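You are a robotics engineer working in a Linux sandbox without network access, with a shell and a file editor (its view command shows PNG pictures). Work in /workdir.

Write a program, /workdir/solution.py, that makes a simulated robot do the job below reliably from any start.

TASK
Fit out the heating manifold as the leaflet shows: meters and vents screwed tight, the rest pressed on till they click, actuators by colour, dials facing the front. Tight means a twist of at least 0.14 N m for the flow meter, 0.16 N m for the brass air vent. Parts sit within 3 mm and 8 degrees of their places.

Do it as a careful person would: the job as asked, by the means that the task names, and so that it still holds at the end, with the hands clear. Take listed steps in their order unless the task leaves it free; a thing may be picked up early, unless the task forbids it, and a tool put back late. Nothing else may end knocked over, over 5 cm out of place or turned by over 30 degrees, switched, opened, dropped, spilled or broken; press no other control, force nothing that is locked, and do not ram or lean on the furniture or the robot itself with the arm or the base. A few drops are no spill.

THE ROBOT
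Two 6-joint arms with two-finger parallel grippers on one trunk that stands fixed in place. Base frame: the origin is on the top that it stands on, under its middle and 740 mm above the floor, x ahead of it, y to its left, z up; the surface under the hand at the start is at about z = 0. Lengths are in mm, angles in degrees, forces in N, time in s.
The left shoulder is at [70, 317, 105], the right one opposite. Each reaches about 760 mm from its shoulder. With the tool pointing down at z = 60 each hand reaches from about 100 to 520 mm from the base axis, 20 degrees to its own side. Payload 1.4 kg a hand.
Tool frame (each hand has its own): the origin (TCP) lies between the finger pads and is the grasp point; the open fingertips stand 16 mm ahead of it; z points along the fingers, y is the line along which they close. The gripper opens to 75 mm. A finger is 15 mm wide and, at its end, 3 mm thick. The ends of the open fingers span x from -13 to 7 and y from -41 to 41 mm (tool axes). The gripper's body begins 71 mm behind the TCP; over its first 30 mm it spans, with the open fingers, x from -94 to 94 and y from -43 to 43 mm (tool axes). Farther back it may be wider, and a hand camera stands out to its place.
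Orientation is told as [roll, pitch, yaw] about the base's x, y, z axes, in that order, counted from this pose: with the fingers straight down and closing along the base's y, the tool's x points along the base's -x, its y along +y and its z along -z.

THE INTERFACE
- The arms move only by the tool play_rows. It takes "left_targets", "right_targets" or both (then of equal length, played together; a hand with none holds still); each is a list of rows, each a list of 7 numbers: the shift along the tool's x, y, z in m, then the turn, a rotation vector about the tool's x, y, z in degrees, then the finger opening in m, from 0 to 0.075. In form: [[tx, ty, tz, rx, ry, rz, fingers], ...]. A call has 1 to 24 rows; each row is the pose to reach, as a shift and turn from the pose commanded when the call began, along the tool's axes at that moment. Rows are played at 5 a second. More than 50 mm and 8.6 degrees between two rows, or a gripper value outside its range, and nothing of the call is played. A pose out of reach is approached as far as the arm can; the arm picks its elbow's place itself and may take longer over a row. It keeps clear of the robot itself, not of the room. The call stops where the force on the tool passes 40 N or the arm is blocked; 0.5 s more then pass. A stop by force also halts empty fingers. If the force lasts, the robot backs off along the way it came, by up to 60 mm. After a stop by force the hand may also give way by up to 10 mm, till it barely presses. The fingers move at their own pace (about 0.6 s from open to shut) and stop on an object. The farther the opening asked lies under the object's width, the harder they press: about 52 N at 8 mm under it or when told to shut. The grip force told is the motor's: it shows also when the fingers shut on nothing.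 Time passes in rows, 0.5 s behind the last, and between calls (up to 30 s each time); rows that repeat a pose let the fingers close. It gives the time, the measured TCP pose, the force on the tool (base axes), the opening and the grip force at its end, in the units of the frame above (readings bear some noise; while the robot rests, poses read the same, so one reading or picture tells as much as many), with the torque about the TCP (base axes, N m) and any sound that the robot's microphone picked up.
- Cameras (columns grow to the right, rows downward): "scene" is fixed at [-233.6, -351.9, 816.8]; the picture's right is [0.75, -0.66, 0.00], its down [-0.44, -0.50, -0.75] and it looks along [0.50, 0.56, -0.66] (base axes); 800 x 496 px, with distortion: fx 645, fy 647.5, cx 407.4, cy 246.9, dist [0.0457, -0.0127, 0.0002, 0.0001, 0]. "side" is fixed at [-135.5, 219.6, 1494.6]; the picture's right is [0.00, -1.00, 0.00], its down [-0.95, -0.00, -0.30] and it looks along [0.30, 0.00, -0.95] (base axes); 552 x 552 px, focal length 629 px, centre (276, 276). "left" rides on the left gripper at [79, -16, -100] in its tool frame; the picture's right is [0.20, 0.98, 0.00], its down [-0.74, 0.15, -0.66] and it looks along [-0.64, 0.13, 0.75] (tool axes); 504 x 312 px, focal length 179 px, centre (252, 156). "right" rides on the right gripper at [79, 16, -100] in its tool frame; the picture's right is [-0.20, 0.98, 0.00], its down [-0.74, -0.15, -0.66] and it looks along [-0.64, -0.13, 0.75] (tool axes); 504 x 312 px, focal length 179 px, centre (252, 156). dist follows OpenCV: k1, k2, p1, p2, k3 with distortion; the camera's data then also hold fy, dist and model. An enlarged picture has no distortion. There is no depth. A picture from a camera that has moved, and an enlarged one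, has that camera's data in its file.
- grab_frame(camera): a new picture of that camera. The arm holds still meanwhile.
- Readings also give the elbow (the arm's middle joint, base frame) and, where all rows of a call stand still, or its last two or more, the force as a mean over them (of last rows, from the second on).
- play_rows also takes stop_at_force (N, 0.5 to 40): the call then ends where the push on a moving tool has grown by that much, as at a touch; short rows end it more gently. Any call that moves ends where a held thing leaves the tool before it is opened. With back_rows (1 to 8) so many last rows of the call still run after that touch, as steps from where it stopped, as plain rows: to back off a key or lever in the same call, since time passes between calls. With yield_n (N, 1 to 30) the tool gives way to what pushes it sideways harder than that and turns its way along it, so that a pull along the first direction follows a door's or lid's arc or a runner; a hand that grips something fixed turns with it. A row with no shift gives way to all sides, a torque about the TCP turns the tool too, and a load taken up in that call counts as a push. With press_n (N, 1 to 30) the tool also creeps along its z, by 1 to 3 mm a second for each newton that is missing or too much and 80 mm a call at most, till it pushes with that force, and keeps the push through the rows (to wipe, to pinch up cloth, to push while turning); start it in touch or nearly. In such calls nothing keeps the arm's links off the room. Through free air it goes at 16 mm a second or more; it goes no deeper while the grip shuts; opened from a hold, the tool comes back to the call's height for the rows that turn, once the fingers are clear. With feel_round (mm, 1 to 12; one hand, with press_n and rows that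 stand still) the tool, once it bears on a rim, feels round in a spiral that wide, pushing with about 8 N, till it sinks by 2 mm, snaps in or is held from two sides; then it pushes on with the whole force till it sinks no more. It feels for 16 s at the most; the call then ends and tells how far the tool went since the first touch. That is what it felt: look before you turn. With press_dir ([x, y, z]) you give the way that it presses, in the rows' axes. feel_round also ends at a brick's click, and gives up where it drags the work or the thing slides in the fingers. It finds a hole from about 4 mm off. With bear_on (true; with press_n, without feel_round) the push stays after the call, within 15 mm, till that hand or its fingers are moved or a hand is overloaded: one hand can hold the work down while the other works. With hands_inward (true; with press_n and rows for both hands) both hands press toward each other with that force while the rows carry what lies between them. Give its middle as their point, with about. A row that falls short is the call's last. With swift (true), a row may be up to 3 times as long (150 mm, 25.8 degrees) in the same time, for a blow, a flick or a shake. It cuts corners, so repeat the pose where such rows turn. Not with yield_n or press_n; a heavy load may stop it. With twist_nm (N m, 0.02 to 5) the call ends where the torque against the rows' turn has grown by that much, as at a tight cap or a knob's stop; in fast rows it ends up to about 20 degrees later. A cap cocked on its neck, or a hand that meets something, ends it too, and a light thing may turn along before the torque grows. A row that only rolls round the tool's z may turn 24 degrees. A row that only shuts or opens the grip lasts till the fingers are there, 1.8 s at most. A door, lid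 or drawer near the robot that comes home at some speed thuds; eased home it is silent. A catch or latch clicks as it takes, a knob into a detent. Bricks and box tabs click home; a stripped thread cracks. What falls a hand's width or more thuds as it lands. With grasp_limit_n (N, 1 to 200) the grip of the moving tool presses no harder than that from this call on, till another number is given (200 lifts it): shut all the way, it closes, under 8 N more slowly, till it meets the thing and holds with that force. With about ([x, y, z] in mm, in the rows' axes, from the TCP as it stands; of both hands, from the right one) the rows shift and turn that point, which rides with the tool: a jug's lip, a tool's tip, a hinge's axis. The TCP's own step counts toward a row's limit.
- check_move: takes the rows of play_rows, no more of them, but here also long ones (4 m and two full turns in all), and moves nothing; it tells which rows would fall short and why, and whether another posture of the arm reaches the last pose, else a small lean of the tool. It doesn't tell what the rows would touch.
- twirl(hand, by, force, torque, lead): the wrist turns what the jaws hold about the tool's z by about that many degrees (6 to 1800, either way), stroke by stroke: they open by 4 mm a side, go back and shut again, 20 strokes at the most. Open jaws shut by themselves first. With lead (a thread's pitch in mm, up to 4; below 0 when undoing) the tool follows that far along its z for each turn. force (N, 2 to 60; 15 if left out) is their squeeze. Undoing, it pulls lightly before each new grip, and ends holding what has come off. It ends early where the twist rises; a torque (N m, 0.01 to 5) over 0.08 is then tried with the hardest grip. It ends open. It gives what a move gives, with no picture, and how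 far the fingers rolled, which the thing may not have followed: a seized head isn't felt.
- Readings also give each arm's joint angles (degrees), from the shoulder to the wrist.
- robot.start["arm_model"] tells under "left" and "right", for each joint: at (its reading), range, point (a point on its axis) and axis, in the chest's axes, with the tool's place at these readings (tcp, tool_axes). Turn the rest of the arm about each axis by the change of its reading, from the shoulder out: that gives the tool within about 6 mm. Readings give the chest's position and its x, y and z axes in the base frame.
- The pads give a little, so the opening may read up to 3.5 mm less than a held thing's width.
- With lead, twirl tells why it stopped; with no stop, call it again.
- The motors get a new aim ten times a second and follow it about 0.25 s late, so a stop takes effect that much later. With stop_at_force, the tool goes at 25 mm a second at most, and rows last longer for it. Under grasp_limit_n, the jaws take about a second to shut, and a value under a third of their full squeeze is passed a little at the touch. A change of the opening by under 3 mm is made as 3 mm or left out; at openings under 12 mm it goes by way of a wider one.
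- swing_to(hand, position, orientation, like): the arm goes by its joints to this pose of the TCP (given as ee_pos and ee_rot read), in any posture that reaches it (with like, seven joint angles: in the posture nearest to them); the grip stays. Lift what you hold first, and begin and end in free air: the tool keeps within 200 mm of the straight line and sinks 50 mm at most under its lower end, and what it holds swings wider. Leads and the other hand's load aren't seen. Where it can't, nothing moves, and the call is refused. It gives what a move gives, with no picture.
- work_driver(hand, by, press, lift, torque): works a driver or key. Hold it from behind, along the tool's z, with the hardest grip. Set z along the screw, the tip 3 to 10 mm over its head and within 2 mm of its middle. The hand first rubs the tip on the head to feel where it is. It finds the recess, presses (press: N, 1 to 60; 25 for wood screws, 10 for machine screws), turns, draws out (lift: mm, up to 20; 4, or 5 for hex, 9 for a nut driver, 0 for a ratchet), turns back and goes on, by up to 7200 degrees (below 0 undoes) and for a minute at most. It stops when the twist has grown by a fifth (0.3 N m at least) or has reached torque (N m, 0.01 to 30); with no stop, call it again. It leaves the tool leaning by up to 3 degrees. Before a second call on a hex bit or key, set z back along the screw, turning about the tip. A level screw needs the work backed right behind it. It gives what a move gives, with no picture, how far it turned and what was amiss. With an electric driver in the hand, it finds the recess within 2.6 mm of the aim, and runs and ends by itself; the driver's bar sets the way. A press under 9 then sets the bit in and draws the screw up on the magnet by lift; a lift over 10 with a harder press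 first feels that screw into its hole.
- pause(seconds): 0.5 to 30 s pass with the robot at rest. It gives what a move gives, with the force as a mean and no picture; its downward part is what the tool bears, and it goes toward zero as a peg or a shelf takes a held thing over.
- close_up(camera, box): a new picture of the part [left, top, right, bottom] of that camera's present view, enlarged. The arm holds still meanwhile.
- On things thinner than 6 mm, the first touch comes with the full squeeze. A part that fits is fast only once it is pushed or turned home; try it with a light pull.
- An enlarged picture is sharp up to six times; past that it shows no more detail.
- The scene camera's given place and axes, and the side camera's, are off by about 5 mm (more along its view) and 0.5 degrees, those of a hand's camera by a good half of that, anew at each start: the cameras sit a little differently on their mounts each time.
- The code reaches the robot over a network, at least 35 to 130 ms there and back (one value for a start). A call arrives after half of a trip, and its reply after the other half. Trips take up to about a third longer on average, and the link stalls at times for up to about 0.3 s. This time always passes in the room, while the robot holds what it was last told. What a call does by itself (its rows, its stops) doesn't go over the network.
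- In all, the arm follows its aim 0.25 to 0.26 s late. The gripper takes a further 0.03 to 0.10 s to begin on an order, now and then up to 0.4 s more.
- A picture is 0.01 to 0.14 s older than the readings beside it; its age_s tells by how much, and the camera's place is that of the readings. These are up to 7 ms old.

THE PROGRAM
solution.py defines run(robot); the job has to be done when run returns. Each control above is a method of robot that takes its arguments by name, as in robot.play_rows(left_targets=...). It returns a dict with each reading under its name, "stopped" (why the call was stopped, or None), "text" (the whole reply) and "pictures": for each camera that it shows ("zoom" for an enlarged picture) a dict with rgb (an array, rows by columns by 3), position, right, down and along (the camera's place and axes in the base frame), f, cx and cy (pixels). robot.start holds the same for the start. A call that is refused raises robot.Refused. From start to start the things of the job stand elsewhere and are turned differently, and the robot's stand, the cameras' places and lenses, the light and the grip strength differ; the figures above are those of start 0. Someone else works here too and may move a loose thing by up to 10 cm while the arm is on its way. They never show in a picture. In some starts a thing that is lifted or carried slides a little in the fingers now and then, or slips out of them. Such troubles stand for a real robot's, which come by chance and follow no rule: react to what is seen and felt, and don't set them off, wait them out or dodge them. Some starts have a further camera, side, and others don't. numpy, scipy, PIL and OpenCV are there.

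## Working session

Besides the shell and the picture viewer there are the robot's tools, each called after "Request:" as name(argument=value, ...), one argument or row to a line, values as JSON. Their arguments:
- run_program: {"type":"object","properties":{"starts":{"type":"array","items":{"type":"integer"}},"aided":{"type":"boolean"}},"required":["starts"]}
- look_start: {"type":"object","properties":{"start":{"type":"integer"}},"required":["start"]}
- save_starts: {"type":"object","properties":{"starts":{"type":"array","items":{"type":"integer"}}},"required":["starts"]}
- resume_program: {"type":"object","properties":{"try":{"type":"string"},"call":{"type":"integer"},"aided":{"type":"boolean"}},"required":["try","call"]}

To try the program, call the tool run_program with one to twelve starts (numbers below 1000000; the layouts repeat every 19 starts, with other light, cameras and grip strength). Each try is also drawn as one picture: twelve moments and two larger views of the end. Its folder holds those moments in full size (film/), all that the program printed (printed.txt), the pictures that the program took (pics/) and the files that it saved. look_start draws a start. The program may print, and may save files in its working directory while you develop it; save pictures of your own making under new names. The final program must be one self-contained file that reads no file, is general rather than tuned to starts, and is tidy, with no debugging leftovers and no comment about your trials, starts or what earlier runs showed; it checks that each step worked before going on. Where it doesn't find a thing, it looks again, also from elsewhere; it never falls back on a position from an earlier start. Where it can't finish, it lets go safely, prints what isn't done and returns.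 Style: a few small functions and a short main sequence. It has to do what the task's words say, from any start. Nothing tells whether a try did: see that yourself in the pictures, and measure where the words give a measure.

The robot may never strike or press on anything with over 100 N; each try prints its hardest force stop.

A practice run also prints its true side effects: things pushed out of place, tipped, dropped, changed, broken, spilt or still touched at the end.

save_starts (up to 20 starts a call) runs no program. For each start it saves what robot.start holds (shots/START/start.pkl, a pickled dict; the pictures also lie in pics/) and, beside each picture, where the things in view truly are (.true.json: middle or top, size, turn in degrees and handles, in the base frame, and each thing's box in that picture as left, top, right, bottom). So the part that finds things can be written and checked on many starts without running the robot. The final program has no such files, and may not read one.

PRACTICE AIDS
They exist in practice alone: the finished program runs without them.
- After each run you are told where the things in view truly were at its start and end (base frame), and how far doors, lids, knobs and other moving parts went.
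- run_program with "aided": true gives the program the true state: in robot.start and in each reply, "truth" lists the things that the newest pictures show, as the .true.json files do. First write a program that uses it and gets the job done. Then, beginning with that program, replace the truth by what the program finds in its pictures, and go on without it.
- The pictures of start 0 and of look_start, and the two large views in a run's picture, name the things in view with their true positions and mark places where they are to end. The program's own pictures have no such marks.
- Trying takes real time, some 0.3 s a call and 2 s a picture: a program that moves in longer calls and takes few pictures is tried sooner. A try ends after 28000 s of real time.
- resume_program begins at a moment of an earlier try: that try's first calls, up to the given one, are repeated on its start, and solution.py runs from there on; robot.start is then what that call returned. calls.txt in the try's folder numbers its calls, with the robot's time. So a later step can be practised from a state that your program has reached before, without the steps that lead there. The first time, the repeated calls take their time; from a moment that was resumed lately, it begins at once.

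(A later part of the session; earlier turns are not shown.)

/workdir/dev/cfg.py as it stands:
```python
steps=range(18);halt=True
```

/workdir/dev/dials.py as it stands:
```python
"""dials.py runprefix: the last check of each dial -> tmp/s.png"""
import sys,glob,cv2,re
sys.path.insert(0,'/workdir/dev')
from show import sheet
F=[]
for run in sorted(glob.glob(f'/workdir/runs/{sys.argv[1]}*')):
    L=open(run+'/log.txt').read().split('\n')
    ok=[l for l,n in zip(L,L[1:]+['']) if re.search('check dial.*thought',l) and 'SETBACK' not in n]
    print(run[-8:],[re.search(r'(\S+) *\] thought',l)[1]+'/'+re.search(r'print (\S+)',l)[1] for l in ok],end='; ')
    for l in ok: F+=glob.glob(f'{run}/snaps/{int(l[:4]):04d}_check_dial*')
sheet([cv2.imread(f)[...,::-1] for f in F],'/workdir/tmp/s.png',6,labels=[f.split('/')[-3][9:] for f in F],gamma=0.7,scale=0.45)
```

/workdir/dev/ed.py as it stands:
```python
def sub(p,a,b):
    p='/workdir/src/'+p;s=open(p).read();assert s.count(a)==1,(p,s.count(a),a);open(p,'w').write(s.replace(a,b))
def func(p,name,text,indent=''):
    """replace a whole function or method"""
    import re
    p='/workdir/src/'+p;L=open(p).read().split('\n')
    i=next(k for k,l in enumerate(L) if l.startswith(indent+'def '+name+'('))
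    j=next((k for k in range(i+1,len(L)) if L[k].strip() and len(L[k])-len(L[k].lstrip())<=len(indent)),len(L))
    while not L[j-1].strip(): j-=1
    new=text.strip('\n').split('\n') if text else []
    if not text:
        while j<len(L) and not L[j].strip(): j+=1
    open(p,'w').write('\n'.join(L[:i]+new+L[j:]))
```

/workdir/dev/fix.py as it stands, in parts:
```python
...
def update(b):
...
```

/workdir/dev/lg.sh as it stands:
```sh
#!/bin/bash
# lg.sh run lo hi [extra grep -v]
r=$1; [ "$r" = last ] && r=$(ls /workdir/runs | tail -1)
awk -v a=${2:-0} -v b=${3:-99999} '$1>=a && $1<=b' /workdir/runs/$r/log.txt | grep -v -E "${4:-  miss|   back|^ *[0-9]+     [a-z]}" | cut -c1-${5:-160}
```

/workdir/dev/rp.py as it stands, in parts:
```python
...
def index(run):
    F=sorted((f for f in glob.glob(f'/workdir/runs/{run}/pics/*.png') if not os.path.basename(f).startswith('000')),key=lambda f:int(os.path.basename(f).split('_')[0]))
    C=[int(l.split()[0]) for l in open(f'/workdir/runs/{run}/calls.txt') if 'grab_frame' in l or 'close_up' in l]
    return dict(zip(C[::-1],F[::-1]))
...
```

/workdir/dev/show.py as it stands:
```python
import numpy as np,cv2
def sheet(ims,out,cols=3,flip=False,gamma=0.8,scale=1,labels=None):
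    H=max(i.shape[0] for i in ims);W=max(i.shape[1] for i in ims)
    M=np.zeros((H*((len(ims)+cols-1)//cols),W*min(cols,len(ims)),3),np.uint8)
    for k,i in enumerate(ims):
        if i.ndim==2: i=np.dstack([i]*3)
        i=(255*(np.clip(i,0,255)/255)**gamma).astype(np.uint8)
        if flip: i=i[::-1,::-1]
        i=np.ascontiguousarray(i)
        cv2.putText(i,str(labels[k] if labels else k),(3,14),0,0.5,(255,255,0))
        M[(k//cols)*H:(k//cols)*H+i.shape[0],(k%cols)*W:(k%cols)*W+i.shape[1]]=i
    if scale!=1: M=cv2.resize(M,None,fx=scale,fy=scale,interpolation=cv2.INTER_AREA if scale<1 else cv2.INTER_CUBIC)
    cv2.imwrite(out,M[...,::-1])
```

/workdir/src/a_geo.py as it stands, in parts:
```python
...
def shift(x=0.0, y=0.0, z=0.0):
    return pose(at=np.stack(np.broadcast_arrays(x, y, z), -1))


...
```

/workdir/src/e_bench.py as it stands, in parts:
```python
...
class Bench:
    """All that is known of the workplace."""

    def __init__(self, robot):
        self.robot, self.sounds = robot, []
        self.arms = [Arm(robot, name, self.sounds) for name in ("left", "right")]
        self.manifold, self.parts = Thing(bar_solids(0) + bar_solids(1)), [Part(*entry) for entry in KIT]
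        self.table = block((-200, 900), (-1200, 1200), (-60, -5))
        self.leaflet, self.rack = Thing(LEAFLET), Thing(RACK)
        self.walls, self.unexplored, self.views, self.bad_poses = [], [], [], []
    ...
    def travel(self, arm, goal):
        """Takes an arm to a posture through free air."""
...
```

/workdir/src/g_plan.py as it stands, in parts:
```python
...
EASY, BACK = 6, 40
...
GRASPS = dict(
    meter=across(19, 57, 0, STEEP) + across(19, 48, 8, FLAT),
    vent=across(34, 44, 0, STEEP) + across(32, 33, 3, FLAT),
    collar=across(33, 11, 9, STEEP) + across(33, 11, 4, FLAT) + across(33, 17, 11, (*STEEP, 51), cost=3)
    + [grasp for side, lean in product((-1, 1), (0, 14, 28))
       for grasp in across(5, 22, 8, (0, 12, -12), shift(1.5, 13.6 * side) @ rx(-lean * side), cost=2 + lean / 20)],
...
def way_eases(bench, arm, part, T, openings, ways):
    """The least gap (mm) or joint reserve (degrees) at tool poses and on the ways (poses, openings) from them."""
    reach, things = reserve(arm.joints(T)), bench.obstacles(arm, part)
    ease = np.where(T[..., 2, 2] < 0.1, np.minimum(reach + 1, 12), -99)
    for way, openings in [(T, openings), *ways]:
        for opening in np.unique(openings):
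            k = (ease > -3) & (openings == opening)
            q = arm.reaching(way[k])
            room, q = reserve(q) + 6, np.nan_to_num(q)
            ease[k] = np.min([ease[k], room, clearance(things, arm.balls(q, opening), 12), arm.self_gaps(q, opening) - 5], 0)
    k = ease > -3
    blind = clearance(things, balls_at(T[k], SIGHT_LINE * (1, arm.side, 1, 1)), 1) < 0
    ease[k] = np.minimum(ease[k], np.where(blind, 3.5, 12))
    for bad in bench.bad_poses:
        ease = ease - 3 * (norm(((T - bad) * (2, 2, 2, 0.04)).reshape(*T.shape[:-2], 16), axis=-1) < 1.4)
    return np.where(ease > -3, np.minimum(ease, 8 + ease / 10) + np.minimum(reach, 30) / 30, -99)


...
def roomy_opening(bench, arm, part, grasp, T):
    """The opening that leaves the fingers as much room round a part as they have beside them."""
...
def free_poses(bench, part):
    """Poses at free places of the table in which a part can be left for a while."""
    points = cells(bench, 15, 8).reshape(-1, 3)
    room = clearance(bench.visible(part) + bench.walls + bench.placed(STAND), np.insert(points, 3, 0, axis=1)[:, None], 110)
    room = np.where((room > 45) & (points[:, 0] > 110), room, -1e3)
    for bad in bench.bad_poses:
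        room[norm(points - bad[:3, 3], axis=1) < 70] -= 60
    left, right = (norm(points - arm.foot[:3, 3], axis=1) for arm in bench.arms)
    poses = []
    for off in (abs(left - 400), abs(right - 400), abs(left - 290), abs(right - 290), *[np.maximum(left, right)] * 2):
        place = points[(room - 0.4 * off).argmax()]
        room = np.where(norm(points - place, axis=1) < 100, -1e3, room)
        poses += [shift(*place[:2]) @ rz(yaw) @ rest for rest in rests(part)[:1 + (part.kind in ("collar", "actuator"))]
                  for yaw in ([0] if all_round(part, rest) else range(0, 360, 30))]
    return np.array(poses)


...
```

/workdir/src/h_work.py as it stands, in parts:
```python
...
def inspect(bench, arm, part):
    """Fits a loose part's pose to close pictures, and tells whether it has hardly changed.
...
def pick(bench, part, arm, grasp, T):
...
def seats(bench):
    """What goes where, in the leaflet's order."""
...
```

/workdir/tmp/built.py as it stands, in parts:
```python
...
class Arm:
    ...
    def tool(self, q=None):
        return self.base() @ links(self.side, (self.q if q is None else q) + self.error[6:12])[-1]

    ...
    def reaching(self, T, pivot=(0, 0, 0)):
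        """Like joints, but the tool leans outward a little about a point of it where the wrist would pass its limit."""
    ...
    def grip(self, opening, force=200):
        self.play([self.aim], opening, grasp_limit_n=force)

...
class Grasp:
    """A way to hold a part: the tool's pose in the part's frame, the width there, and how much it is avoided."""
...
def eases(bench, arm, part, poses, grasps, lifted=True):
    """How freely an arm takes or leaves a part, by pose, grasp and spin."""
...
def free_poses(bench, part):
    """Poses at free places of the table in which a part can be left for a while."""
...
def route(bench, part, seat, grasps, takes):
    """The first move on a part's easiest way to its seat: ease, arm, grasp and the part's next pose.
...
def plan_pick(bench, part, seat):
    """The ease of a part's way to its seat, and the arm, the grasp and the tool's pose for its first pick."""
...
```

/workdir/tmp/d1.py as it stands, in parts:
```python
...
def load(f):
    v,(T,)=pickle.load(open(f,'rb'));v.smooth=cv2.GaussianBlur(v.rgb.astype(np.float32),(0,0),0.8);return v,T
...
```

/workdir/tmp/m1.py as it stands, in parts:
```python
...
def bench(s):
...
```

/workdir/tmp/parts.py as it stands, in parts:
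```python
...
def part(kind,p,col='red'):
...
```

Request:
run_program(
  starts=[225,242,228,230,231,232],
)

```text
start 225: the program ran to its end; ended at 2842 s after 1430 calls; force stops 0; side effects: none; picture: runs/076_start225/film.png
truly, at the start (base frame, mm): flow meter middle [165.0, -481.0, 53.0], turned -112.0 degrees; flow meter middle [141.0, -542.0, 53.0], turned -112.0 degrees; flow meter middle [116.0, -603.0, 53.0], turned -112.0 degrees; flow meter middle [225.0, -505.0, 53.0], turned -112.0 degrees; red locking collar middle [446.0, -74.0, 11.0], turned -51.0 degrees; red locking collar middle [207.0, 138.0, 11.0], turned -172.0 degrees; red locking collar middle [225.0, -228.0, 11.0], turned 165.0 degrees; red locking collar middle [223.0, -33.0, 11.0], turned -163.0 degrees; brass air vent middle [200.0, -566.0, 52.0], turned -112.0 degrees; brass air vent middle [175.0, -627.0, 52.0], turned -112.0 degrees; green actuator middle [363.0, -7.0, 21.0], turned 175.0 degrees; yellow actuator middle [295.0, 136.0, 21.0], turned 38.0 degrees; purple actuator middle [562.0, -37.0, 26.0], turned -60.0 degrees; orange actuator middle [406.0, 117.0, 26.0], turned -75.0 degrees; red valve handle middle [537.0, 229.0, 9.0], turned -157.0 degrees; blue valve handle middle [119.0, -83.0, 9.0], turned -65.0 degrees
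truly, at the end (base frame, mm): flow meter middle [285.0, -290.0, 121.0], turned -9.0 degrees; flow meter middle [285.0, -190.0, 121.0], turned 66.0 degrees; flow meter middle [285.0, -340.0, 121.0], turned 17.0 degrees; flow meter middle [285.0, -240.0, 121.0], turned 5.0 degrees; red locking collar middle [285.0, -190.0, 95.0], turned 113.0 degrees; red locking collar middle [285.0, -240.0, 95.0], turned 114.0 degrees; red locking collar middle [285.0, -340.0, 95.0], turned -17.0 degrees; red locking collar middle [285.0, -290.0, 95.0], turned -42.0 degrees; brass air vent middle [285.0, -406.0, 120.0], turned 20.0 degrees; brass air vent middle [375.0, -406.0, 160.0], turned 20.0 degrees; green actuator middle [375.0, -190.0, 156.0], turned 72.0 degrees; yellow actuator middle [375.0, -240.0, 156.0], turned -137.0 degrees; purple actuator middle [375.0, -290.0, 156.0], turned -164.0 degrees; orange actuator middle [375.0, -340.0, 156.0], turned -177.0 degrees; red valve handle middle [285.0, -68.0, 104.0], turned 91.0 degrees; blue valve handle middle [375.0, -68.0, 144.0], turned 89.0 degrees
steps 18 [] calls 1430 MB 486 cpu 262 []

start 242: the program ran to its end; ended at 2882 s after 1491 calls; force stops 0; side effects: none; picture: runs/076_start242/film.png
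truly, at the start (base frame, mm): flow meter middle [324.0, -413.0, 53.0], turned -93.0 degrees; flow meter middle [321.0, -479.0, 53.0], turned -93.0 degrees; flow meter middle [317.0, -545.0, 53.0], turned -93.0 degrees; flow meter middle [388.0, -416.0, 53.0], turned -93.0 degrees; red locking collar middle [242.0, 394.0, 11.0], turned 169.0 degrees; red locking collar middle [21.0, 100.0, 11.0], turned -2.0 degrees; red locking collar middle [248.0, -124.0, 11.0], turned -103.0 degrees; red locking collar middle [332.0, 48.0, 11.0], turned -51.0 degrees; brass air vent middle [385.0, -482.0, 52.0], turned -93.0 degrees; brass air vent middle [381.0, -548.0, 52.0], turned -93.0 degrees; green actuator middle [282.0, 154.0, 26.0], turned -95.0 degrees; yellow actuator middle [441.0, 294.0, 21.0], turned 116.0 degrees; purple actuator middle [581.0, 33.0, 26.0], turned -125.0 degrees; orange actuator middle [428.0, 98.0, 21.0], turned 41.0 degrees; red valve handle middle [512.0, 31.0, 9.0], turned -114.0 degrees; blue valve handle middle [220.0, 279.0, 9.0], turned -114.0 degrees
truly, at the end (base frame, mm): flow meter middle [285.0, -90.0, 121.0], turned 51.0 degrees; flow meter middle [285.0, -140.0, 121.0], turned 3.0 degrees; flow meter middle [285.0, -190.0, 121.0], turned 2.0 degrees; flow meter middle [285.0, -240.0, 121.0], turned -26.0 degrees; red locking collar middle [285.0, -90.0, 95.0], turned -26.0 degrees; red locking collar middle [285.0, -140.0, 95.0], turned -86.0 degrees; red locking collar middle [285.0, -190.0, 95.0], turned 33.0 degrees; red locking collar middle [285.0, -240.0, 95.0], turned 33.0 degrees; brass air vent middle [285.0, -306.0, 120.0], turned 2.0 degrees; brass air vent middle [375.0, -306.0, 160.0], turned -8.0 degrees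; green actuator middle [375.0, -90.0, 156.0], turned -125.0 degrees; yellow actuator middle [375.0, -140.0, 156.0], turned 178.0 degrees; purple actuator middle [375.0, -190.0, 156.0], turned -82.0 degrees; orange actuator middle [375.0, -240.0, 156.0], turned -120.0 degrees; red valve handle middle [285.0, 32.0, 104.0], turned 88.0 degrees; blue valve handle middle [375.0, 32.0, 144.0], turned 91.0 degrees
steps 18 [] calls 1491 MB 455 cpu 291 ['1192 the blue handle has turned in']

start 228: the program ran to its end; ended at 2718 s after 1450 calls; force stops 0; side effects: none; picture: runs/076_start228/film.png
truly, at the start (base frame, mm): flow meter middle [274.0, -5.0, 53.0], turned -79.0 degrees; flow meter middle [287.0, -70.0, 53.0], turned -79.0 degrees; flow meter middle [299.0, -134.0, 53.0], turned -79.0 degrees; flow meter middle [336.0, 7.0, 53.0], turned -79.0 degrees; red locking collar middle [272.0, 581.0, 11.0], turned 39.0 degrees; red locking collar middle [69.0, 483.0, 11.0], turned -146.0 degrees; red locking collar middle [278.0, 741.0, 11.0], turned 90.0 degrees; red locking collar middle [521.0, 413.0, 11.0], turned 2.0 degrees; brass air vent middle [349.0, -57.0, 52.0], turned -79.0 degrees; brass air vent middle [362.0, -122.0, 52.0], turned -79.0 degrees; green actuator middle [354.0, 503.0, 26.0], turned -101.0 degrees; yellow actuator middle [382.0, 718.0, 21.0], turned 117.0 degrees; purple actuator middle [436.0, 539.0, 26.0], turned -75.0 degrees; orange actuator middle [365.0, 592.0, 26.0], turned -108.0 degrees; red valve handle middle [143.0, 505.0, 9.0], turned -176.0 degrees; blue valve handle middle [621.0, 540.0, 9.0], turned 140.0 degrees
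truly, at the end (base frame, mm): flow meter middle [285.0, 260.0, 121.0], turned -15.0 degrees; flow meter middle [285.0, 210.0, 121.0], turned -11.0 degrees; flow meter middle [285.0, 310.0, 121.0], turned 46.0 degrees; flow meter middle [285.0, 160.0, 121.0], turned -41.0 degrees; red locking collar middle [285.0, 310.0, 95.0], turned -21.0 degrees; red locking collar middle [285.0, 260.0, 95.0], turned -101.0 degrees; red locking collar middle [285.0, 160.0, 95.0], turned -43.0 degrees; red locking collar middle [285.0, 210.0, 95.0], turned 152.0 degrees; brass air vent middle [285.0, 94.0, 120.0], turned -25.0 degrees; brass air vent middle [375.0, 94.0, 160.0], turned -83.0 degrees; green actuator middle [375.0, 310.0, 156.0], turned -86.0 degrees; yellow actuator middle [375.0, 260.0, 156.0], turned 98.0 degrees; purple actuator middle [375.0, 210.0, 156.0], turned -121.0 degrees; orange actuator middle [375.0, 160.0, 156.0], turned 146.0 degrees; red valve handle middle [285.0, 432.0, 104.0], turned 89.0 degrees; blue valve handle middle [375.0, 432.0, 144.0], turned 89.0 degrees
steps 18 [] calls 1450 MB 487 cpu 237 ['927 the yellow has turned in the f']

start 230: the program ran to its end; ended at 2930 s after 1517 calls; force stops 0; side effects: none; picture: runs/076_start230/film.png
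truly, at the start (base frame, mm): flow meter middle [267.0, -2.0, 53.0], turned -87.0 degrees; flow meter middle [270.0, -68.0, 53.0], turned -87.0 degrees; flow meter middle [273.0, -134.0, 53.0], turned -87.0 degrees; flow meter middle [331.0, 1.0, 53.0], turned -87.0 degrees; red locking collar middle [112.0, 721.0, 11.0], turned 6.0 degrees; red locking collar middle [460.0, 513.0, 11.0], turned 157.0 degrees; red locking collar middle [540.0, 390.0, 11.0], turned -53.0 degrees; red locking collar middle [169.0, 267.0, 11.0], turned 124.0 degrees; brass air vent middle [334.0, -65.0, 52.0], turned -87.0 degrees; brass air vent middle [337.0, -131.0, 52.0], turned -87.0 degrees; green actuator middle [338.0, 468.0, 26.0], turned -96.0 degrees; yellow actuator middle [400.0, 788.0, 21.0], turned 91.0 degrees; purple actuator middle [442.0, 584.0, 26.0], turned -65.0 degrees; orange actuator middle [287.0, 580.0, 21.0], turned 52.0 degrees; red valve handle middle [524.0, 642.0, 9.0], turned 151.0 degrees; blue valve handle middle [450.0, 387.0, 9.0], turned -95.0 degrees
truly, at the end (base frame, mm): flow meter middle [285.0, 210.0, 121.0], turned 2.0 degrees; flow meter middle [285.0, 260.0, 121.0], turned 3.0 degrees; flow meter middle [285.0, 310.0, 121.0], turned 18.0 degrees; flow meter middle [285.0, 160.0, 121.0], turned -28.0 degrees; red locking collar middle [285.0, 260.0, 95.0], turned 109.0 degrees; red locking collar middle [285.0, 310.0, 95.0], turned -38.0 degrees; red locking collar middle [285.0, 210.0, 95.0], turned -53.0 degrees; red locking collar middle [285.0, 160.0, 95.0], turned 14.0 degrees; brass air vent middle [375.0, 94.0, 160.0], turned -27.0 degrees; brass air vent middle [285.0, 94.0, 120.0], turned -23.0 degrees; green actuator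 middle [375.0, 310.0, 156.0], turned -48.0 degrees; yellow actuator middle [375.0, 260.0, 156.0], turned 128.0 degrees; purple actuator middle [375.0, 210.0, 156.0], turned -155.0 degrees; orange actuator middle [375.0, 160.0, 156.0], turned 96.0 degrees; red valve handle middle [285.0, 432.0, 104.0], turned 89.0 degrees; blue valve handle middle [375.0, 432.0, 144.0], turned 90.0 degrees
steps 18 [] calls 1517 MB 495 cpu 286 ['967 the yellow is not where it was']

start 231: the program ran to its end; ended at 2806 s after 1442 calls; force stops 0; side effects: none; picture: runs/076_start231/film.png
truly, at the start (base frame, mm): flow meter middle [265.0, -436.0, 53.0], turned -100.0 degrees; flow meter middle [254.0, -501.0, 53.0], turned -100.0 degrees; flow meter middle [243.0, -566.0, 53.0], turned -100.0 degrees; flow meter middle [328.0, -446.0, 53.0], turned -100.0 degrees; red locking collar middle [190.0, 170.0, 11.0], turned -164.0 degrees; red locking collar middle [430.0, 252.0, 11.0], turned -125.0 degrees; red locking collar middle [251.0, 337.0, 11.0], turned 164.0 degrees; red locking collar middle [181.0, -12.0, 11.0], turned 35.0 degrees; brass air vent middle [317.0, -512.0, 52.0], turned -100.0 degrees; brass air vent middle [306.0, -577.0, 52.0], turned -100.0 degrees; green actuator middle [271.0, 113.0, 26.0], turned -61.0 degrees; yellow actuator middle [323.0, 283.0, 21.0], turned -17.0 degrees; purple actuator middle [478.0, 60.0, 26.0], turned -101.0 degrees; orange actuator middle [508.0, 201.0, 26.0], turned -52.0 degrees; red valve handle middle [156.0, 352.0, 9.0], turned 105.0 degrees; blue valve handle middle [545.0, -119.0, 9.0], turned 20.0 degrees
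truly, at the end (base frame, mm): flow meter middle [285.0, -240.0, 121.0], turned -30.0 degrees; flow meter middle [285.0, -90.0, 121.0], turned 33.0 degrees; flow meter middle [285.0, -140.0, 121.0], turned -28.0 degrees; flow meter middle [285.0, -190.0, 121.0], turned -31.0 degrees; red locking collar middle [285.0, -140.0, 95.0], turned 157.0 degrees; red locking collar middle [285.0, -190.0, 95.0], turned 10.0 degrees; red locking collar middle [285.0, -90.0, 95.0], turned 1.0 degrees; red locking collar middle [285.0, -240.0, 95.0], turned -130.0 degrees; brass air vent middle [285.0, -306.0, 120.0], turned 2.0 degrees; brass air vent middle [375.0, -306.0, 160.0], turned -6.0 degrees; green actuator middle [375.0, -90.0, 156.0], turned -110.0 degrees; yellow actuator middle [114.0, -593.0, 21.0], turned 91.0 degrees; purple actuator middle [478.0, 60.0, 26.0], turned -101.0 degrees; orange actuator middle [508.0, 201.0, 26.0], turned -52.0 degrees; red valve handle middle [156.0, 352.0, 9.0], turned 105.0 degrees; blue valve handle middle [545.0, -119.0, 9.0], turned 20.0 degrees
steps 12 ['11 FAILED'] calls 1442 MB 476 cpu 290 ['614 stopped in row 19 (right hand)', '1089 stopped in row 15 (left hand)']

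start 232: the program ran to its end; ended at 3467 s after 1731 calls; force stops 0; side effects: none; picture: runs/076_start232/film.png
truly, at the start (base frame, mm): flow meter middle [271.0, -240.0, 53.0], turned -96.0 degrees; flow meter middle [264.0, -305.0, 53.0], turned -96.0 degrees; flow meter middle [257.0, -371.0, 53.0], turned -96.0 degrees; flow meter middle [334.0, -246.0, 53.0], turned -96.0 degrees; red locking collar middle [103.0, 119.0, 11.0], turned -7.0 degrees; red locking collar middle [122.0, 372.0, 11.0], turned 120.0 degrees; red locking collar middle [446.0, 363.0, 11.0], turned 126.0 degrees; red locking collar middle [676.0, 324.0, 11.0], turned 119.0 degrees; brass air vent middle [328.0, -312.0, 52.0], turned -96.0 degrees; brass air vent middle [321.0, -377.0, 52.0], turned -96.0 degrees; green actuator middle [353.0, 279.0, 26.0], turned -112.0 degrees; yellow actuator middle [374.0, 435.0, 21.0], turned -69.0 degrees; purple actuator middle [464.0, 293.0, 21.0], turned -12.0 degrees; orange actuator middle [338.0, 365.0, 26.0], turned -88.0 degrees; red valve handle middle [484.0, 67.0, 9.0], turned -25.0 degrees; blue valve handle middle [454.0, 230.0, 9.0], turned 3.0 degrees
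truly, at the end (base frame, mm): flow meter middle [285.0, -40.0, 121.0], turned -38.0 degrees; flow meter middle [285.0, -90.0, 121.0], turned -102.0 degrees; flow meter middle [285.0, 10.0, 121.0], turned -13.0 degrees; flow meter middle [285.0, 60.0, 121.0], turned -18.0 degrees; red locking collar middle [285.0, 10.0, 95.0], turned 131.0 degrees; red locking collar middle [285.0, -90.0, 95.0], turned -130.0 degrees; red locking collar middle [285.0, 60.0, 95.0], turned 4.0 degrees; red locking collar middle [285.0, -40.0, 95.0], turned -8.0 degrees; brass air vent middle [285.0, -156.0, 120.0], turned -143.0 degrees; brass air vent middle [375.0, -156.0, 160.0], turned -103.0 degrees; green actuator middle [375.0, 60.0, 156.0], turned 142.0 degrees; yellow actuator middle [375.0, 10.0, 156.0], turned 132.0 degrees; purple actuator middle [375.0, -40.0, 156.0], turned 112.0 degrees; orange actuator middle [375.0, -90.0, 156.0], turned -150.0 degrees; red valve handle middle [285.0, 182.0, 104.0], turned 91.0 degrees; blue valve handle middle [375.0, 182.0, 144.0], turned 92.0 degrees
steps 18 [] calls 1731 MB 441 cpu 325 ['726 stopped in row 14 (left hand):']
```

```bash
cd /workdir; bash dev/lg.sh 076_start231 1050 1442 | cut -c1-150 | head -90
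```

```text
1052   inspect yellow actuator 0.46 0.80 [-2.1 -0.2  0.9] [0.  0.1 2.1]
1052   colours yellow* 811 purple 203 orange 686
1057    at [0.5 1.1 0.7 0.  0.  0.1]
1058   grip 40.90 for 42 56.80
1061   held 0.84 [-0.7 -0.4 -0.5  0.1  0.5 -0.7] of 0.83 0.84 0.84 0.00
1061  deliver 7.85 [323.7 202.9  21. ]
1061    carry -0.27 29.21 [58. 58. 58. 57. 52. 52. 54. 61. 61.]
1065   held 0.82 [ 0.   0.  -0.1  0.  -0.1  0.1] of 0.82 0.82 0.82 0.00
1070   down [-0.4 -0.1  1.  -0.2 -0.1  0. ]
1072  pick yellow actuator [337.3 226.2  21. ] 9.37 left 7
1076   inspect yellow actuator 0.53 0.80 [1.2 0.4 2.7] [-0.1  0.   0. ]
1076   colours yellow* 856 purple -39 orange 687
1083    at [-0.2  0.2 -1.6  0.2  0.2  0.1]
1084   grip 40.60 for 42 56.90
1087   held 0.95 [ 0.5 -0.3  3.   0.   1.5  0. ] of 0.95 0.95 0.93 4.00
1087  deliver 9.81 [143.2 -85.7   0. ]
1087    carry -3.53 17.85 [56. 51. 56. 61. 61. 62. 58. 60. 45.]
1088   ! play_rows stopped in row 15 (left hand): the held thing left the tool; the commanded pose is now the measured one
1089 !! SETBACK stopped in row 15 (left hand): the held thing left the tool; the commanded pose is now the measured one
1089   lost at [232. 147.  58.]
1113   found yellow actuator [281.  60.  21.] 288.30
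1113   maybe yellow actuator [281.  60.  21.] 288.30
1116   inspect yellow actuator 0.52 0.58 [-0.8  0.6  0.7] [-0.  -0.   1.2]
1116   colours yellow* 626 purple -613 orange 375
1116  pick yellow actuator [279.8  60.9  21.6] 7.33 right 8
1122   inspect yellow actuator 0.55 0.50 [ 1.2 -0.2  0.3] [-0.  -0.  -0.1]
1122   colours yellow* 332 purple -289 orange 223
1129    at [ 0.  -0.5 -0.2  0.   0.1  0.2]
1130   grip 40.60 for 42 56.60
1133   held 0.58 [ 3.2 -0.2  1.7 -0.2 -4.1  0.8] of 0.24 0.54 0.58 -4.00
1133  deliver 7.85 [ 142.7 -589.6   21. ]
1133    route 33 -2.77 -2.71
1133    carry -2.49 0.00 [ 53.  38. 122. 133. 126. 103.  89.  74.  59.]
1138   held 0.84 [ 0.2 -0.3  0.7 -0.  -3.1 -0. ] of 0.82 0.84 0.84 0.00
1143   down [ 0.5  0.  -0.9 -0.2  0.3  0.2]
1145  pick yellow actuator [ 117.5 -589.7   21. ] 9.39 right 7
1149   inspect yellow actuator 0.56 0.62 [-1.3  0.1  0.5] [ 0.  -0.1  0.3]
1149   colours yellow* 663 purple -102 orange 532
1158    at [ 0.3 -1.2 -2.  -0.2 -0.2 -0.3]
1159   grip 40.30 for 42 56.70
1162   held 0.94 [-0.3 -0.6  5.6 -0.2  4.3  0.4] of 0.76 0.93 0.94 4.00
1162  deliver 7.85 [ 142.7 -589.6   21. ]
1162    carry 0.00 31.53 [52. 52. 52. 53. 54. 56. 57. 57. 57.]
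1165   held 0.91 [-0.1 -0.1  0.1 -0.1 -0.1  0.1] of 0.91 0.91 0.91 0.00
1172   down [ 0.5 -1.3 -0.4 -0.2 -0.3  0. ]
1174  pick yellow actuator [ 117.1 -588.5   21. ] 9.39 right 7
1178   inspect yellow actuator 0.54 0.62 [-2.  -0.2  0.4] [-0.  -0.1  0.3]
1178   colours yellow* 659 purple -102 orange 533
1183    at [-0.9 -0.  -0.8  0.1  0.1  0.2]
1184   grip 40.30 for 42 56.90
1187   held 0.93 [ 0.8 -0.6  3.7  0.1  3.3 -0.3] of 0.93 0.93 0.93 8.00
1187  deliver 7.85 [ 142.7 -589.6   21. ]
1187    carry 0.00 31.67 [52. 52. 52. 53. 54. 55. 57. 57. 57.]
1190   held 0.90 [-0.2 -0.1  0.4 -0.1  0.4  0.1] of 0.90 0.90 0.90 0.00
1195   down [ 0.9 -0.1  0.1 -0.2 -0.2  0.3]
1197  pick yellow actuator [ 116.6 -589.7   21. ] 9.39 right 7
1201   inspect yellow actuator 0.55 0.63 [-2.3 -0.4  0.7] [-0.  -0.1  0.4]
1201   colours yellow* 671 purple -104 orange 538
1206    at [-0.3 -0.5 -1.3  0.1 -0.5 -0. ]
1207   grip 40.30 for 42 56.70
1210   held 0.96 [-0.6 -0.5  3.4 -0.3  3.3  0.3] of 0.96 0.95 0.95 4.00
1210  deliver 7.85 [ 142.7 -589.6   21. ]
1210    carry 0.00 31.58 [51. 51. 51. 53. 54. 55. 57. 57. 57.]
1213   held 0.88 [-0.2 -0.1  0.4 -0.1  0.5  0.1] of 0.88 0.88 0.88 0.00
1218   down [ 1.1  1.   0.  -0.2 -0.3  0.2]
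1220  pick yellow actuator [ 116.7 -590.8   21. ] 9.39 right 7
1224   inspect yellow actuator 0.53 0.61 [-2.8  1.4  0.8] [-0.  -0.1  0.2]
1224   colours yellow* 651 purple -115 orange 524
1229    at [-0.3 -0.5 -0.4  0.  -0.2 -0.1]
1230   grip 40.60 for 42 57.30
1233   held 0.95 [-0.2 -0.6  3.  -0.3  3.2  0.4] of 0.95 0.94 0.93 4.00
1233  deliver 7.85 [ 142.7 -589.6   21. ]
1233    carry 0.00 32.43 [52. 52. 52. 53. 54. 56. 57. 57. 57.]
1236   held 0.91 [-0.2 -0.1  0.4 -0.1  0.4  0.1] of 0.91 0.91 0.91 0.00
1241   down [ 0.5  0.1  0.2 -0.1 -0.3  0.4]
1243  pick yellow actuator [ 116.4 -589.7   21. ] 9.39 right 7
1247   inspect yellow actuator 0.54 0.60 [-2.7  5.5  0.7] [ 0.  -0.1  0.1]
1247   colours yellow* 643 purple -117 orange 515
1252    at [ 0.3 -0.1  0.5 -0.  -0.1 -0.3]
1253   grip 40.90 for 42 56.70
1256   held 0.91 [-0.  -0.6  2.3 -0.1  3.3  0. ] of 0.91 0.91 0.90 8.00
1256  deliver 7.85 [ 142.7 -589.6   21. ]
1256    carry 0.00 32.44 [52. 52. 52. 53. 54. 56. 57. 57. 57.]
1259   held 0.88 [-0.1 -0.1  0.3 -0.1  0.4  0.1] of 0.88 0.88 0.88 0.00
1266   down [ 0.9  0.1  0.9  0.1 -0.3  0. ]
1268  pick yellow actuator [ 115.8 -589.9   21. ] 9.39 right 7
1272   inspect yellow actuator 0.52 0.60 [-0.8  5.2  0.6] [ 0.  -0.1 -0.1]
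1272   colours yellow* 643 purple -115 orange 515
1277    at [ 1.7  1.2 -2.  -0.1 -0.1 -0.1]
1278   grip 40.90 for 42 57.60
```

View /workdir/runs/076_start231/film.png

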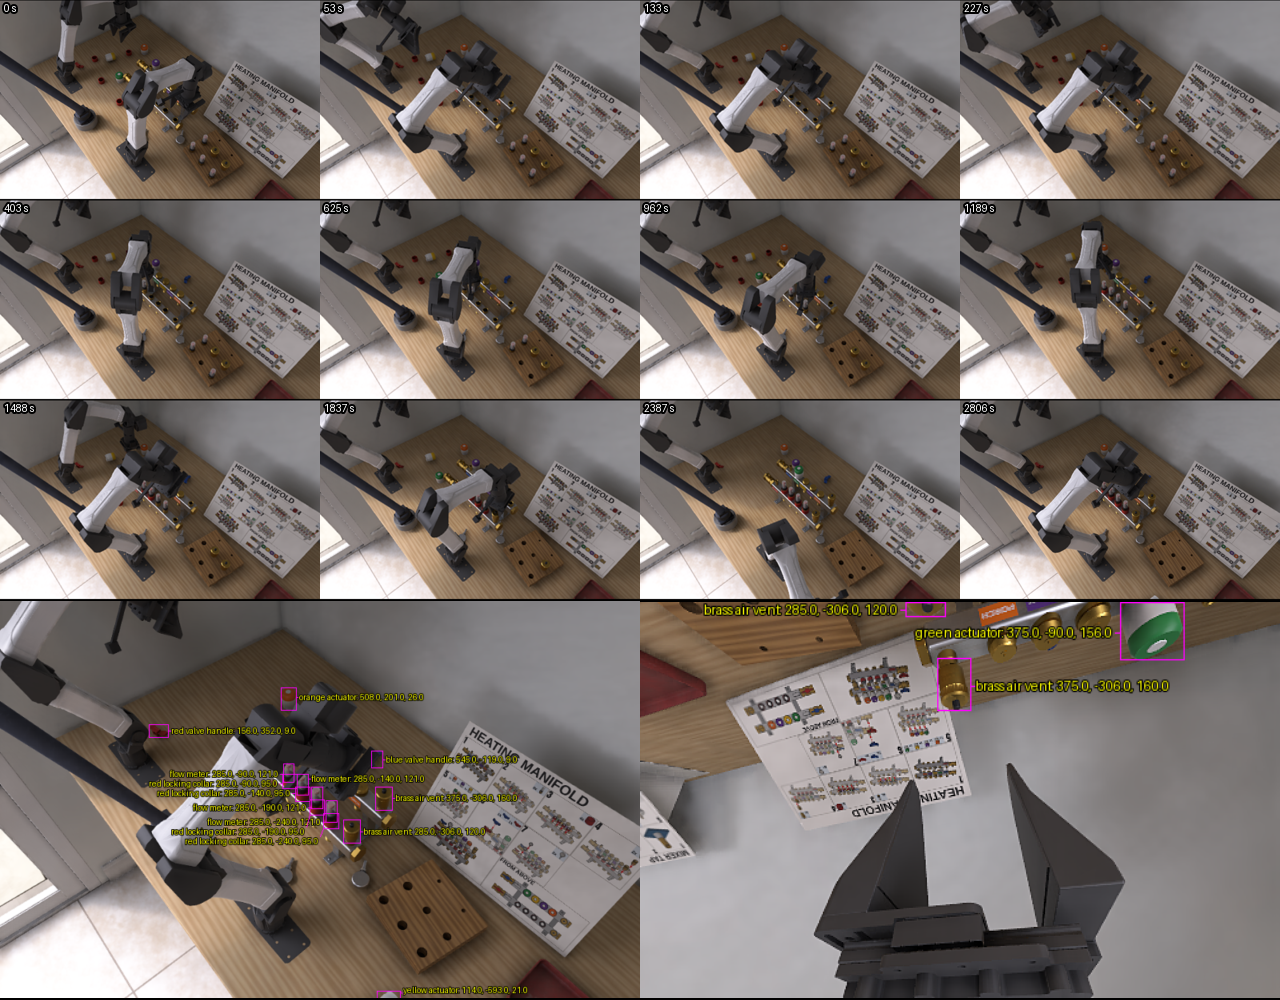

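```bash
cd /workdir; ls runs/076_start231/states | awk -F_ '$1>1100 && $1<1230' | tr '\n' ' '; cat dev/fix.py; grep -n "keep(" src/*.py | cut -c1-150
```

```text
1116_yellow_actuator.pkl 1131_yellow_actuator.pkl 1145_yellow_actuator.pkl 1160_yellow_actuator.pkl 1174_yellow_actuator.pkl 1185_yellow_actuator.pkl 1197_yellow_actuator.pkl 1208_yellow_actuator.pkl 1220_yellow_actuator.pkl """brings an old pickled state up to date"""
from h_work import *
def update(b):
    b.__dict__.setdefault('bad_poses',[]);b.__dict__.setdefault('sounds',[])
    for p in b.parts:
        n=Part(p.kind,p.colour);p.solids,p.points,p.balls,p.lifted_solids,p.bulk=n.solids,n.points,n.balls,n.lifted_solids,n.bulk
    for a in b.arms:
        for k in ('taken_at','grasp'): a.__dict__.setdefault(k,None)
        a.__dict__.pop('clicked',None);a.sounds=b.sounds
    return b
src/h_work.py:550:        keep(name, bench)  # DBG
```

```bash
cd /workdir; cat > tmp/t.py <<'E'
import sys,pickle
sys.path[:0]=['/workdir/src','/workdir/dev']
from h_work import *
import fix
np.set_printoptions(precision=1,suppress=True,linewidth=170)
b=fix.update(pickle.load(open('runs/076_start231/states/1174_yellow_actuator.pkl','rb')))
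S=seats(b);p=[p for p in b.parts if p.name=='yellow actuator'][0];seat=S[11][1];arm=b.arms[1];G=GRASPS['actuator']
print('takes',eases(b,arm,p,[p.T],G)[0].max(1))
print('puts',eases(b,arm,p,[seat],G)[0].max(1))
for dz,dp in((0,0),(3,0),(0,3),(3,3),(-3,-3),(3,-3)):
    g=Grasp(G[7].tool@inv(shift(0,0,dz)@ry(dp)),42);print(dz,dp,eases(b,arm,p,[seat],[g])[0,0])
E
python tmp/t.py
```

```text
takes [ -99.   -98.9  -98.7  -98.7   -2.2  -98.5  -98.3   11.1   11.2   11.2   10.8    5.8   10.4   11.1   11.2   11.1  -98.2 -102.  -101.9 -101.7 -101.7 -101.5 -101.5 -101.3
    8.6    2.3    6.5 -100.2 -100.4 -100.4 -102.2 -102.2    8.8    8.7    7.     7. ]
puts [   3.4    6.2   10.3   10.3   10.6   10.8   10.9    5.1    0.5  -99.   -99.3  -99.6  -98.4  -98.7  -99.   -99.3  -99.6   -2.7    1.2    6.4    7.3    7.4    8.     7.9
 -101.3 -101.6 -101.3 -101.6 -101.4 -101.4 -103.2 -103.2 -101.4 -101.4 -103.2 -103.2]
0 0 [-98.5 -98.5   0.9   1.9 -98.5   5.1 -98.5 -98.5 -98.5 -98.5 -98.5 -98.5 -98.5 -98.5 -98.5 -98.5 -98.5 -98.5 -98.5 -98.5 -98.5 -98.5 -98.5 -98.5]
3 0 [-98.5  -0.6   2.8   2.9 -98.5   6.6 -98.5 -98.5 -98.5 -98.5 -98.5 -98.5 -98.5 -98.5 -98.5 -98.5 -98.5 -98.5 -98.5 -98.5 -98.5 -98.5 -98.5 -98.5]
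0 3 [-98.5 -98.5   0.7   0.7 -98.5   2.1 -98.5 -98.5 -98.5 -98.5 -98.5 -98.5 -98.5 -98.5 -98.5 -98.5 -98.5 -98.5 -98.5 -98.5 -98.5 -98.5 -98.5 -98.5]
3 3 [-98.5  -0.6   2.6   1.8 -98.5   1.1 -98.5 -98.5 -98.5 -98.5 -98.5 -98.5 -98.5 -98.5 -98.5 -98.5 -98.5 -98.5 -98.5 -98.5 -98.5 -98.5 -98.5 -98.5]
-3 -3 [-98.5 -98.5  -0.9   1.8 -98.5  10.6 -98.5 -98.5 -98.5 -98.5 -98.5 -98.5 -98.5 -98.5 -98.5 -98.5 -98.5 -98.5 -98.5 -98.5 -98.5 -98.5 -98.5 -98.5]
3 -3 [-98.5  -0.6   2.9   3.5 -98.5  10.7 -98.5 -98.5 -98.5 -98.5 -98.5 -98.5 -98.5 -98.5 -98.5 -98.5 -98.5 -98.5 -98.5 -98.5 -98.5 -98.5 -98.5 -98.5]
```

```bash
cd /workdir; cat >> tmp/t.py <<'E'
spots=free_poses(b,p);up=spots[spots[:,2,2]>0.9];print(up[:,:3,3])
b2=fix.update(pickle.load(open('runs/076_start231/states/1185_yellow_actuator.pkl','rb')))
for dz,dp in((0,0),(3,0),(0,3),(3,3),(-3,-3),(3,-3)):
    g=Grasp(G[7].tool@inv(shift(0,0,dz)@ry(dp)),42);print(dz,dp,eases(b,arm,p,up,[g])[:,0].max(1))
print('steep',np.array([eases(b,a,p,up,G[:7]).max((1,2)) for a in b.arms]))
e,a,g,T=plan_pick(b,p,seat);print(e,G.index(g))
takes=np.array([eases(b,a,p,[p.T],G)[0] for a in b.arms]);print(route(b,p,seat,G,takes.max(2))[3])
E
python tmp/t.py | tail -n +10
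```

```text
3 -3 [-98.5  -0.6   2.9   3.5 -98.5  10.7 -98.5 -98.5 -98.5 -98.5 -98.5 -98.5 -98.5 -98.5 -98.5 -98.5 -98.5 -98.5 -98.5 -98.5 -98.5 -98.5 -98.5 -98.5]
[[ 457.3  344.8    0. ]
 [ 116.1 -709.6    0. ]
 [ 336.7  225.4    0. ]
 [ 116.7 -589.6    0. ]
 [ 167.9   58.2    0. ]
 [ 240.5  177.8    0. ]]
0 0 [-98.5  10.4  10.4  10.2  10.4  10.4]
3 0 [-98.5  10.5  10.5  10.3  10.5  10.5]
0 3 [-98.5   2.6   2.6   2.3   2.6   2.6]
3 3 [-98.5   4.    4.    3.7   4.    4. ]
-3 -3 [-98.5  10.7  10.7  10.7  10.7  10.7]
3 -3 [-98.5  10.7  10.7  10.7  10.7  10.7]
steep [[ 11.2 -98.   11.2 -98.   11.2  11.2]
 [-98.   11.2  10.9  11.2  11.2  11.1]]
9.386556485532715 7
[[   0.7    0.7    0.   116.1]
 [  -0.7    0.7    0.  -709.6]
 [   0.     0.     1.     0. ]
 [   0.     0.     0.     1. ]]
```

```bash
cd /workdir; sed -n '/^def pick(/,/^def shove/p;/^def fetch/,/^def deliver/p' src/h_work.py; grep -c bad_poses src/*.py dev/*.py | grep -v ":0"
```

```text
def pick(bench, part, arm, grasp, T):
    tool = inv(part.T) @ T
    arm.grip(roomy_opening(bench, arm, part, grasp, T))
    bench.travel(arm, arm.reaching(T @ shift(z=-BACK - 5)))
    if not inspect(bench, arm, part):
        return
    T, lift = part.T @ tool, lift_of(part, part.T)
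    close_on(arm, part, grasp, T)
    arm.way_out = shift(z=lift) @ T if lift else arm.way_out
    arm.withdraw()


def shove(bench, part, arm, T, move):
def fetch(bench, part, seat):
    """Picks a part up, or first shoves it into the open."""
    if part.kind == "dial" and part.T[2, 2] > 0.7:
        see_stem(bench, part)
    ease, *plan = plan_pick(bench, part, seat)
    log(" pick", part.name, part.centre(), ease, plan[0].name, GRASPS[part.kind].index(plan[1]))  # DBG
    if ease < max(4 - 0.6 * len(bench.bad_poses), -1) and not lift_of(part, part.T):
        shove_ease, *shove_plan = plan_shove(bench, part)
        log(" drag", shove_ease)  # DBG
        if shove_ease > (-20 if ease < -1 else ease + 1):
            return shove(bench, part, *shove_plan)
    if ease < -1:
        raise Lost(f"the {part.name} is out of reach")
    bench.bad_poses.append(plan[-1])
    pick(bench, part, *plan)
    bench.bad_poses.pop()


def deliver(bench, arm, seat):
src/e_bench.py:1
src/g_plan.py:2
src/h_work.py:11
dev/fix.py:1
```

```bash
cd /workdir; cat > tmp/e.py <<'E'
import sys;sys.path[:0]=['/workdir/dev']
from ed import *
sub('h_work.py','''    bench.bad_poses.append(plan[-1])
    pick(bench, part, *plan)
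    bench.bad_poses.pop()
''','''    pick(bench, part, *plan)
''')
sub('h_work.py','''    tool = inv(part.T) @ T
    arm.grip(roomy_opening(bench, arm, part, grasp, T))
    bench.travel(arm, arm.reaching(T @ shift(z=-BACK - 5)))
    if not inspect(bench, arm, part):
        return
''','''    tool = inv(part.T) @ T
    bench.bad_poses.append(T)
    arm.grip(roomy_opening(bench, arm, part, grasp, T))
    bench.travel(arm, arm.reaching(T @ shift(z=-BACK - 5)))
    if not inspect(bench, arm, part):
        return bench.bad_poses.pop()
''')
sub('e_bench.py','''    """All that is known of the workplace."""''','''    """All that is known of the workplace. `tried` holds tool poses that have not got the part in work onto its seat."""''')
E
python tmp/e.py; sed -i 's/bad_poses/tried/g' src/*.py; sed -i 's/for bad in bench.tried:/for old in bench.tried:/; s/((T - bad)/((T - old)/; s/points - bad\[/points - old[/' src/g_plan.py; grep -n "tried" src/*.py | cut -c1-170; sed -i "s/b.__dict__.setdefault('bad_poses',\[\])/b.__dict__.setdefault('tried',b.__dict__.get('bad_poses',[]))/" dev/fix.py
echo "steps=[11];halt=True;states=['/workdir/runs/076_start231/states/1145_yellow_actuator.pkl']" > dev/cfg.py
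```

```text
src/d_arm.py:18:    """A step did not work out and has to be tried anew."""
src/e_bench.py:23:    """All that is known of the workplace. `tried` holds tool poses that have not got the part in work onto its seat."""
src/e_bench.py:31:        self.walls, self.unexplored, self.views, self.tried = [], [], [], []
src/g_plan.py:63:    for old in bench.tried:
src/g_plan.py:101:    for old in bench.tried:
src/h_work.py:11:    """Like refine, for a part in close pictures, from poses that differ widely; each is tried at some offsets."""
src/h_work.py:202:    bench.tried.append(T)
src/h_work.py:206:        return bench.tried.pop()
src/h_work.py:215:    bench.tried.append(T)
src/h_work.py:220:        return bench.tried.pop()
src/h_work.py:244:    bench.tried.append(T)
src/h_work.py:254:    bench.tried.pop()
src/h_work.py:300:    bench.tried.append(above(0))
src/h_work.py:322:            return bench.tried.clear()
src/h_work.py:371:    bench.tried.append(T)
src/h_work.py:376:    bench.tried.pop()
src/h_work.py:499:    if ease < max(4 - 0.6 * len(bench.tried), -1) and not lift_of(part, part.T):
```

Request:
resume_program(
  try="076_start231",
  call=1145,
)

```text
start 231: the program ran to its end; ended at 2544 s after 109 calls; force stops 0; side effects: none; picture: runs/077_start231/film.png
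truly, at the start (base frame, mm): flow meter middle [265.0, -436.0, 53.0], turned -100.0 degrees; flow meter middle [254.0, -501.0, 53.0], turned -100.0 degrees; flow meter middle [243.0, -566.0, 53.0], turned -100.0 degrees; flow meter middle [328.0, -446.0, 53.0], turned -100.0 degrees; red locking collar middle [190.0, 170.0, 11.0], turned -164.0 degrees; red locking collar middle [430.0, 252.0, 11.0], turned -125.0 degrees; red locking collar middle [251.0, 337.0, 11.0], turned 164.0 degrees; red locking collar middle [181.0, -12.0, 11.0], turned 35.0 degrees; brass air vent middle [317.0, -512.0, 52.0], turned -100.0 degrees; brass air vent middle [306.0, -577.0, 52.0], turned -100.0 degrees; green actuator middle [271.0, 113.0, 26.0], turned -61.0 degrees; yellow actuator middle [323.0, 283.0, 21.0], turned -17.0 degrees; purple actuator middle [478.0, 60.0, 26.0], turned -101.0 degrees; orange actuator middle [508.0, 201.0, 26.0], turned -52.0 degrees; red valve handle middle [156.0, 352.0, 9.0], turned 105.0 degrees; blue valve handle middle [545.0, -119.0, 9.0], turned 20.0 degrees
truly, at the end (base frame, mm): flow meter middle [285.0, -240.0, 121.0], turned -30.0 degrees; flow meter middle [285.0, -90.0, 121.0], turned 33.0 degrees; flow meter middle [285.0, -140.0, 121.0], turned -28.0 degrees; flow meter middle [285.0, -190.0, 121.0], turned -31.0 degrees; red locking collar middle [285.0, -140.0, 95.0], turned 157.0 degrees; red locking collar middle [285.0, -190.0, 95.0], turned 10.0 degrees; red locking collar middle [285.0, -90.0, 95.0], turned 1.0 degrees; red locking collar middle [285.0, -240.0, 95.0], turned -130.0 degrees; brass air vent middle [285.0, -306.0, 120.0], turned 2.0 degrees; brass air vent middle [375.0, -306.0, 160.0], turned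 -6.0 degrees; green actuator middle [375.0, -90.0, 156.0], turned -110.0 degrees; yellow actuator middle [375.0, -140.0, 156.0], turned -104.0 degrees; purple actuator middle [478.0, 60.0, 26.0], turned -101.0 degrees; orange actuator middle [508.0, 201.0, 26.0], turned -52.0 degrees; red valve handle middle [156.0, 352.0, 9.0], turned 105.0 degrees; blue valve handle middle [545.0, -119.0, 9.0], turned 20.0 degrees
steps 1 [] calls 1254 MB 331 cpu 34 []
```

```bash
cd /workdir; rm -rf runs/*/pics; echo "steps=range(18);halt=True" > dev/cfg.py; python dev/dials.py 076
```

```text
start225 ['1./7.31', '0.7/5.72']; start228 ['-0.2/11.69', '0.2/9.97']; start230 ['-0.8/9.11', '1.7/9.31']; start231 []; start232 ['1.4/4.47', '-0.2/5.50']; start242 ['1.1/9.08', '-0.1/9.50']; 
```

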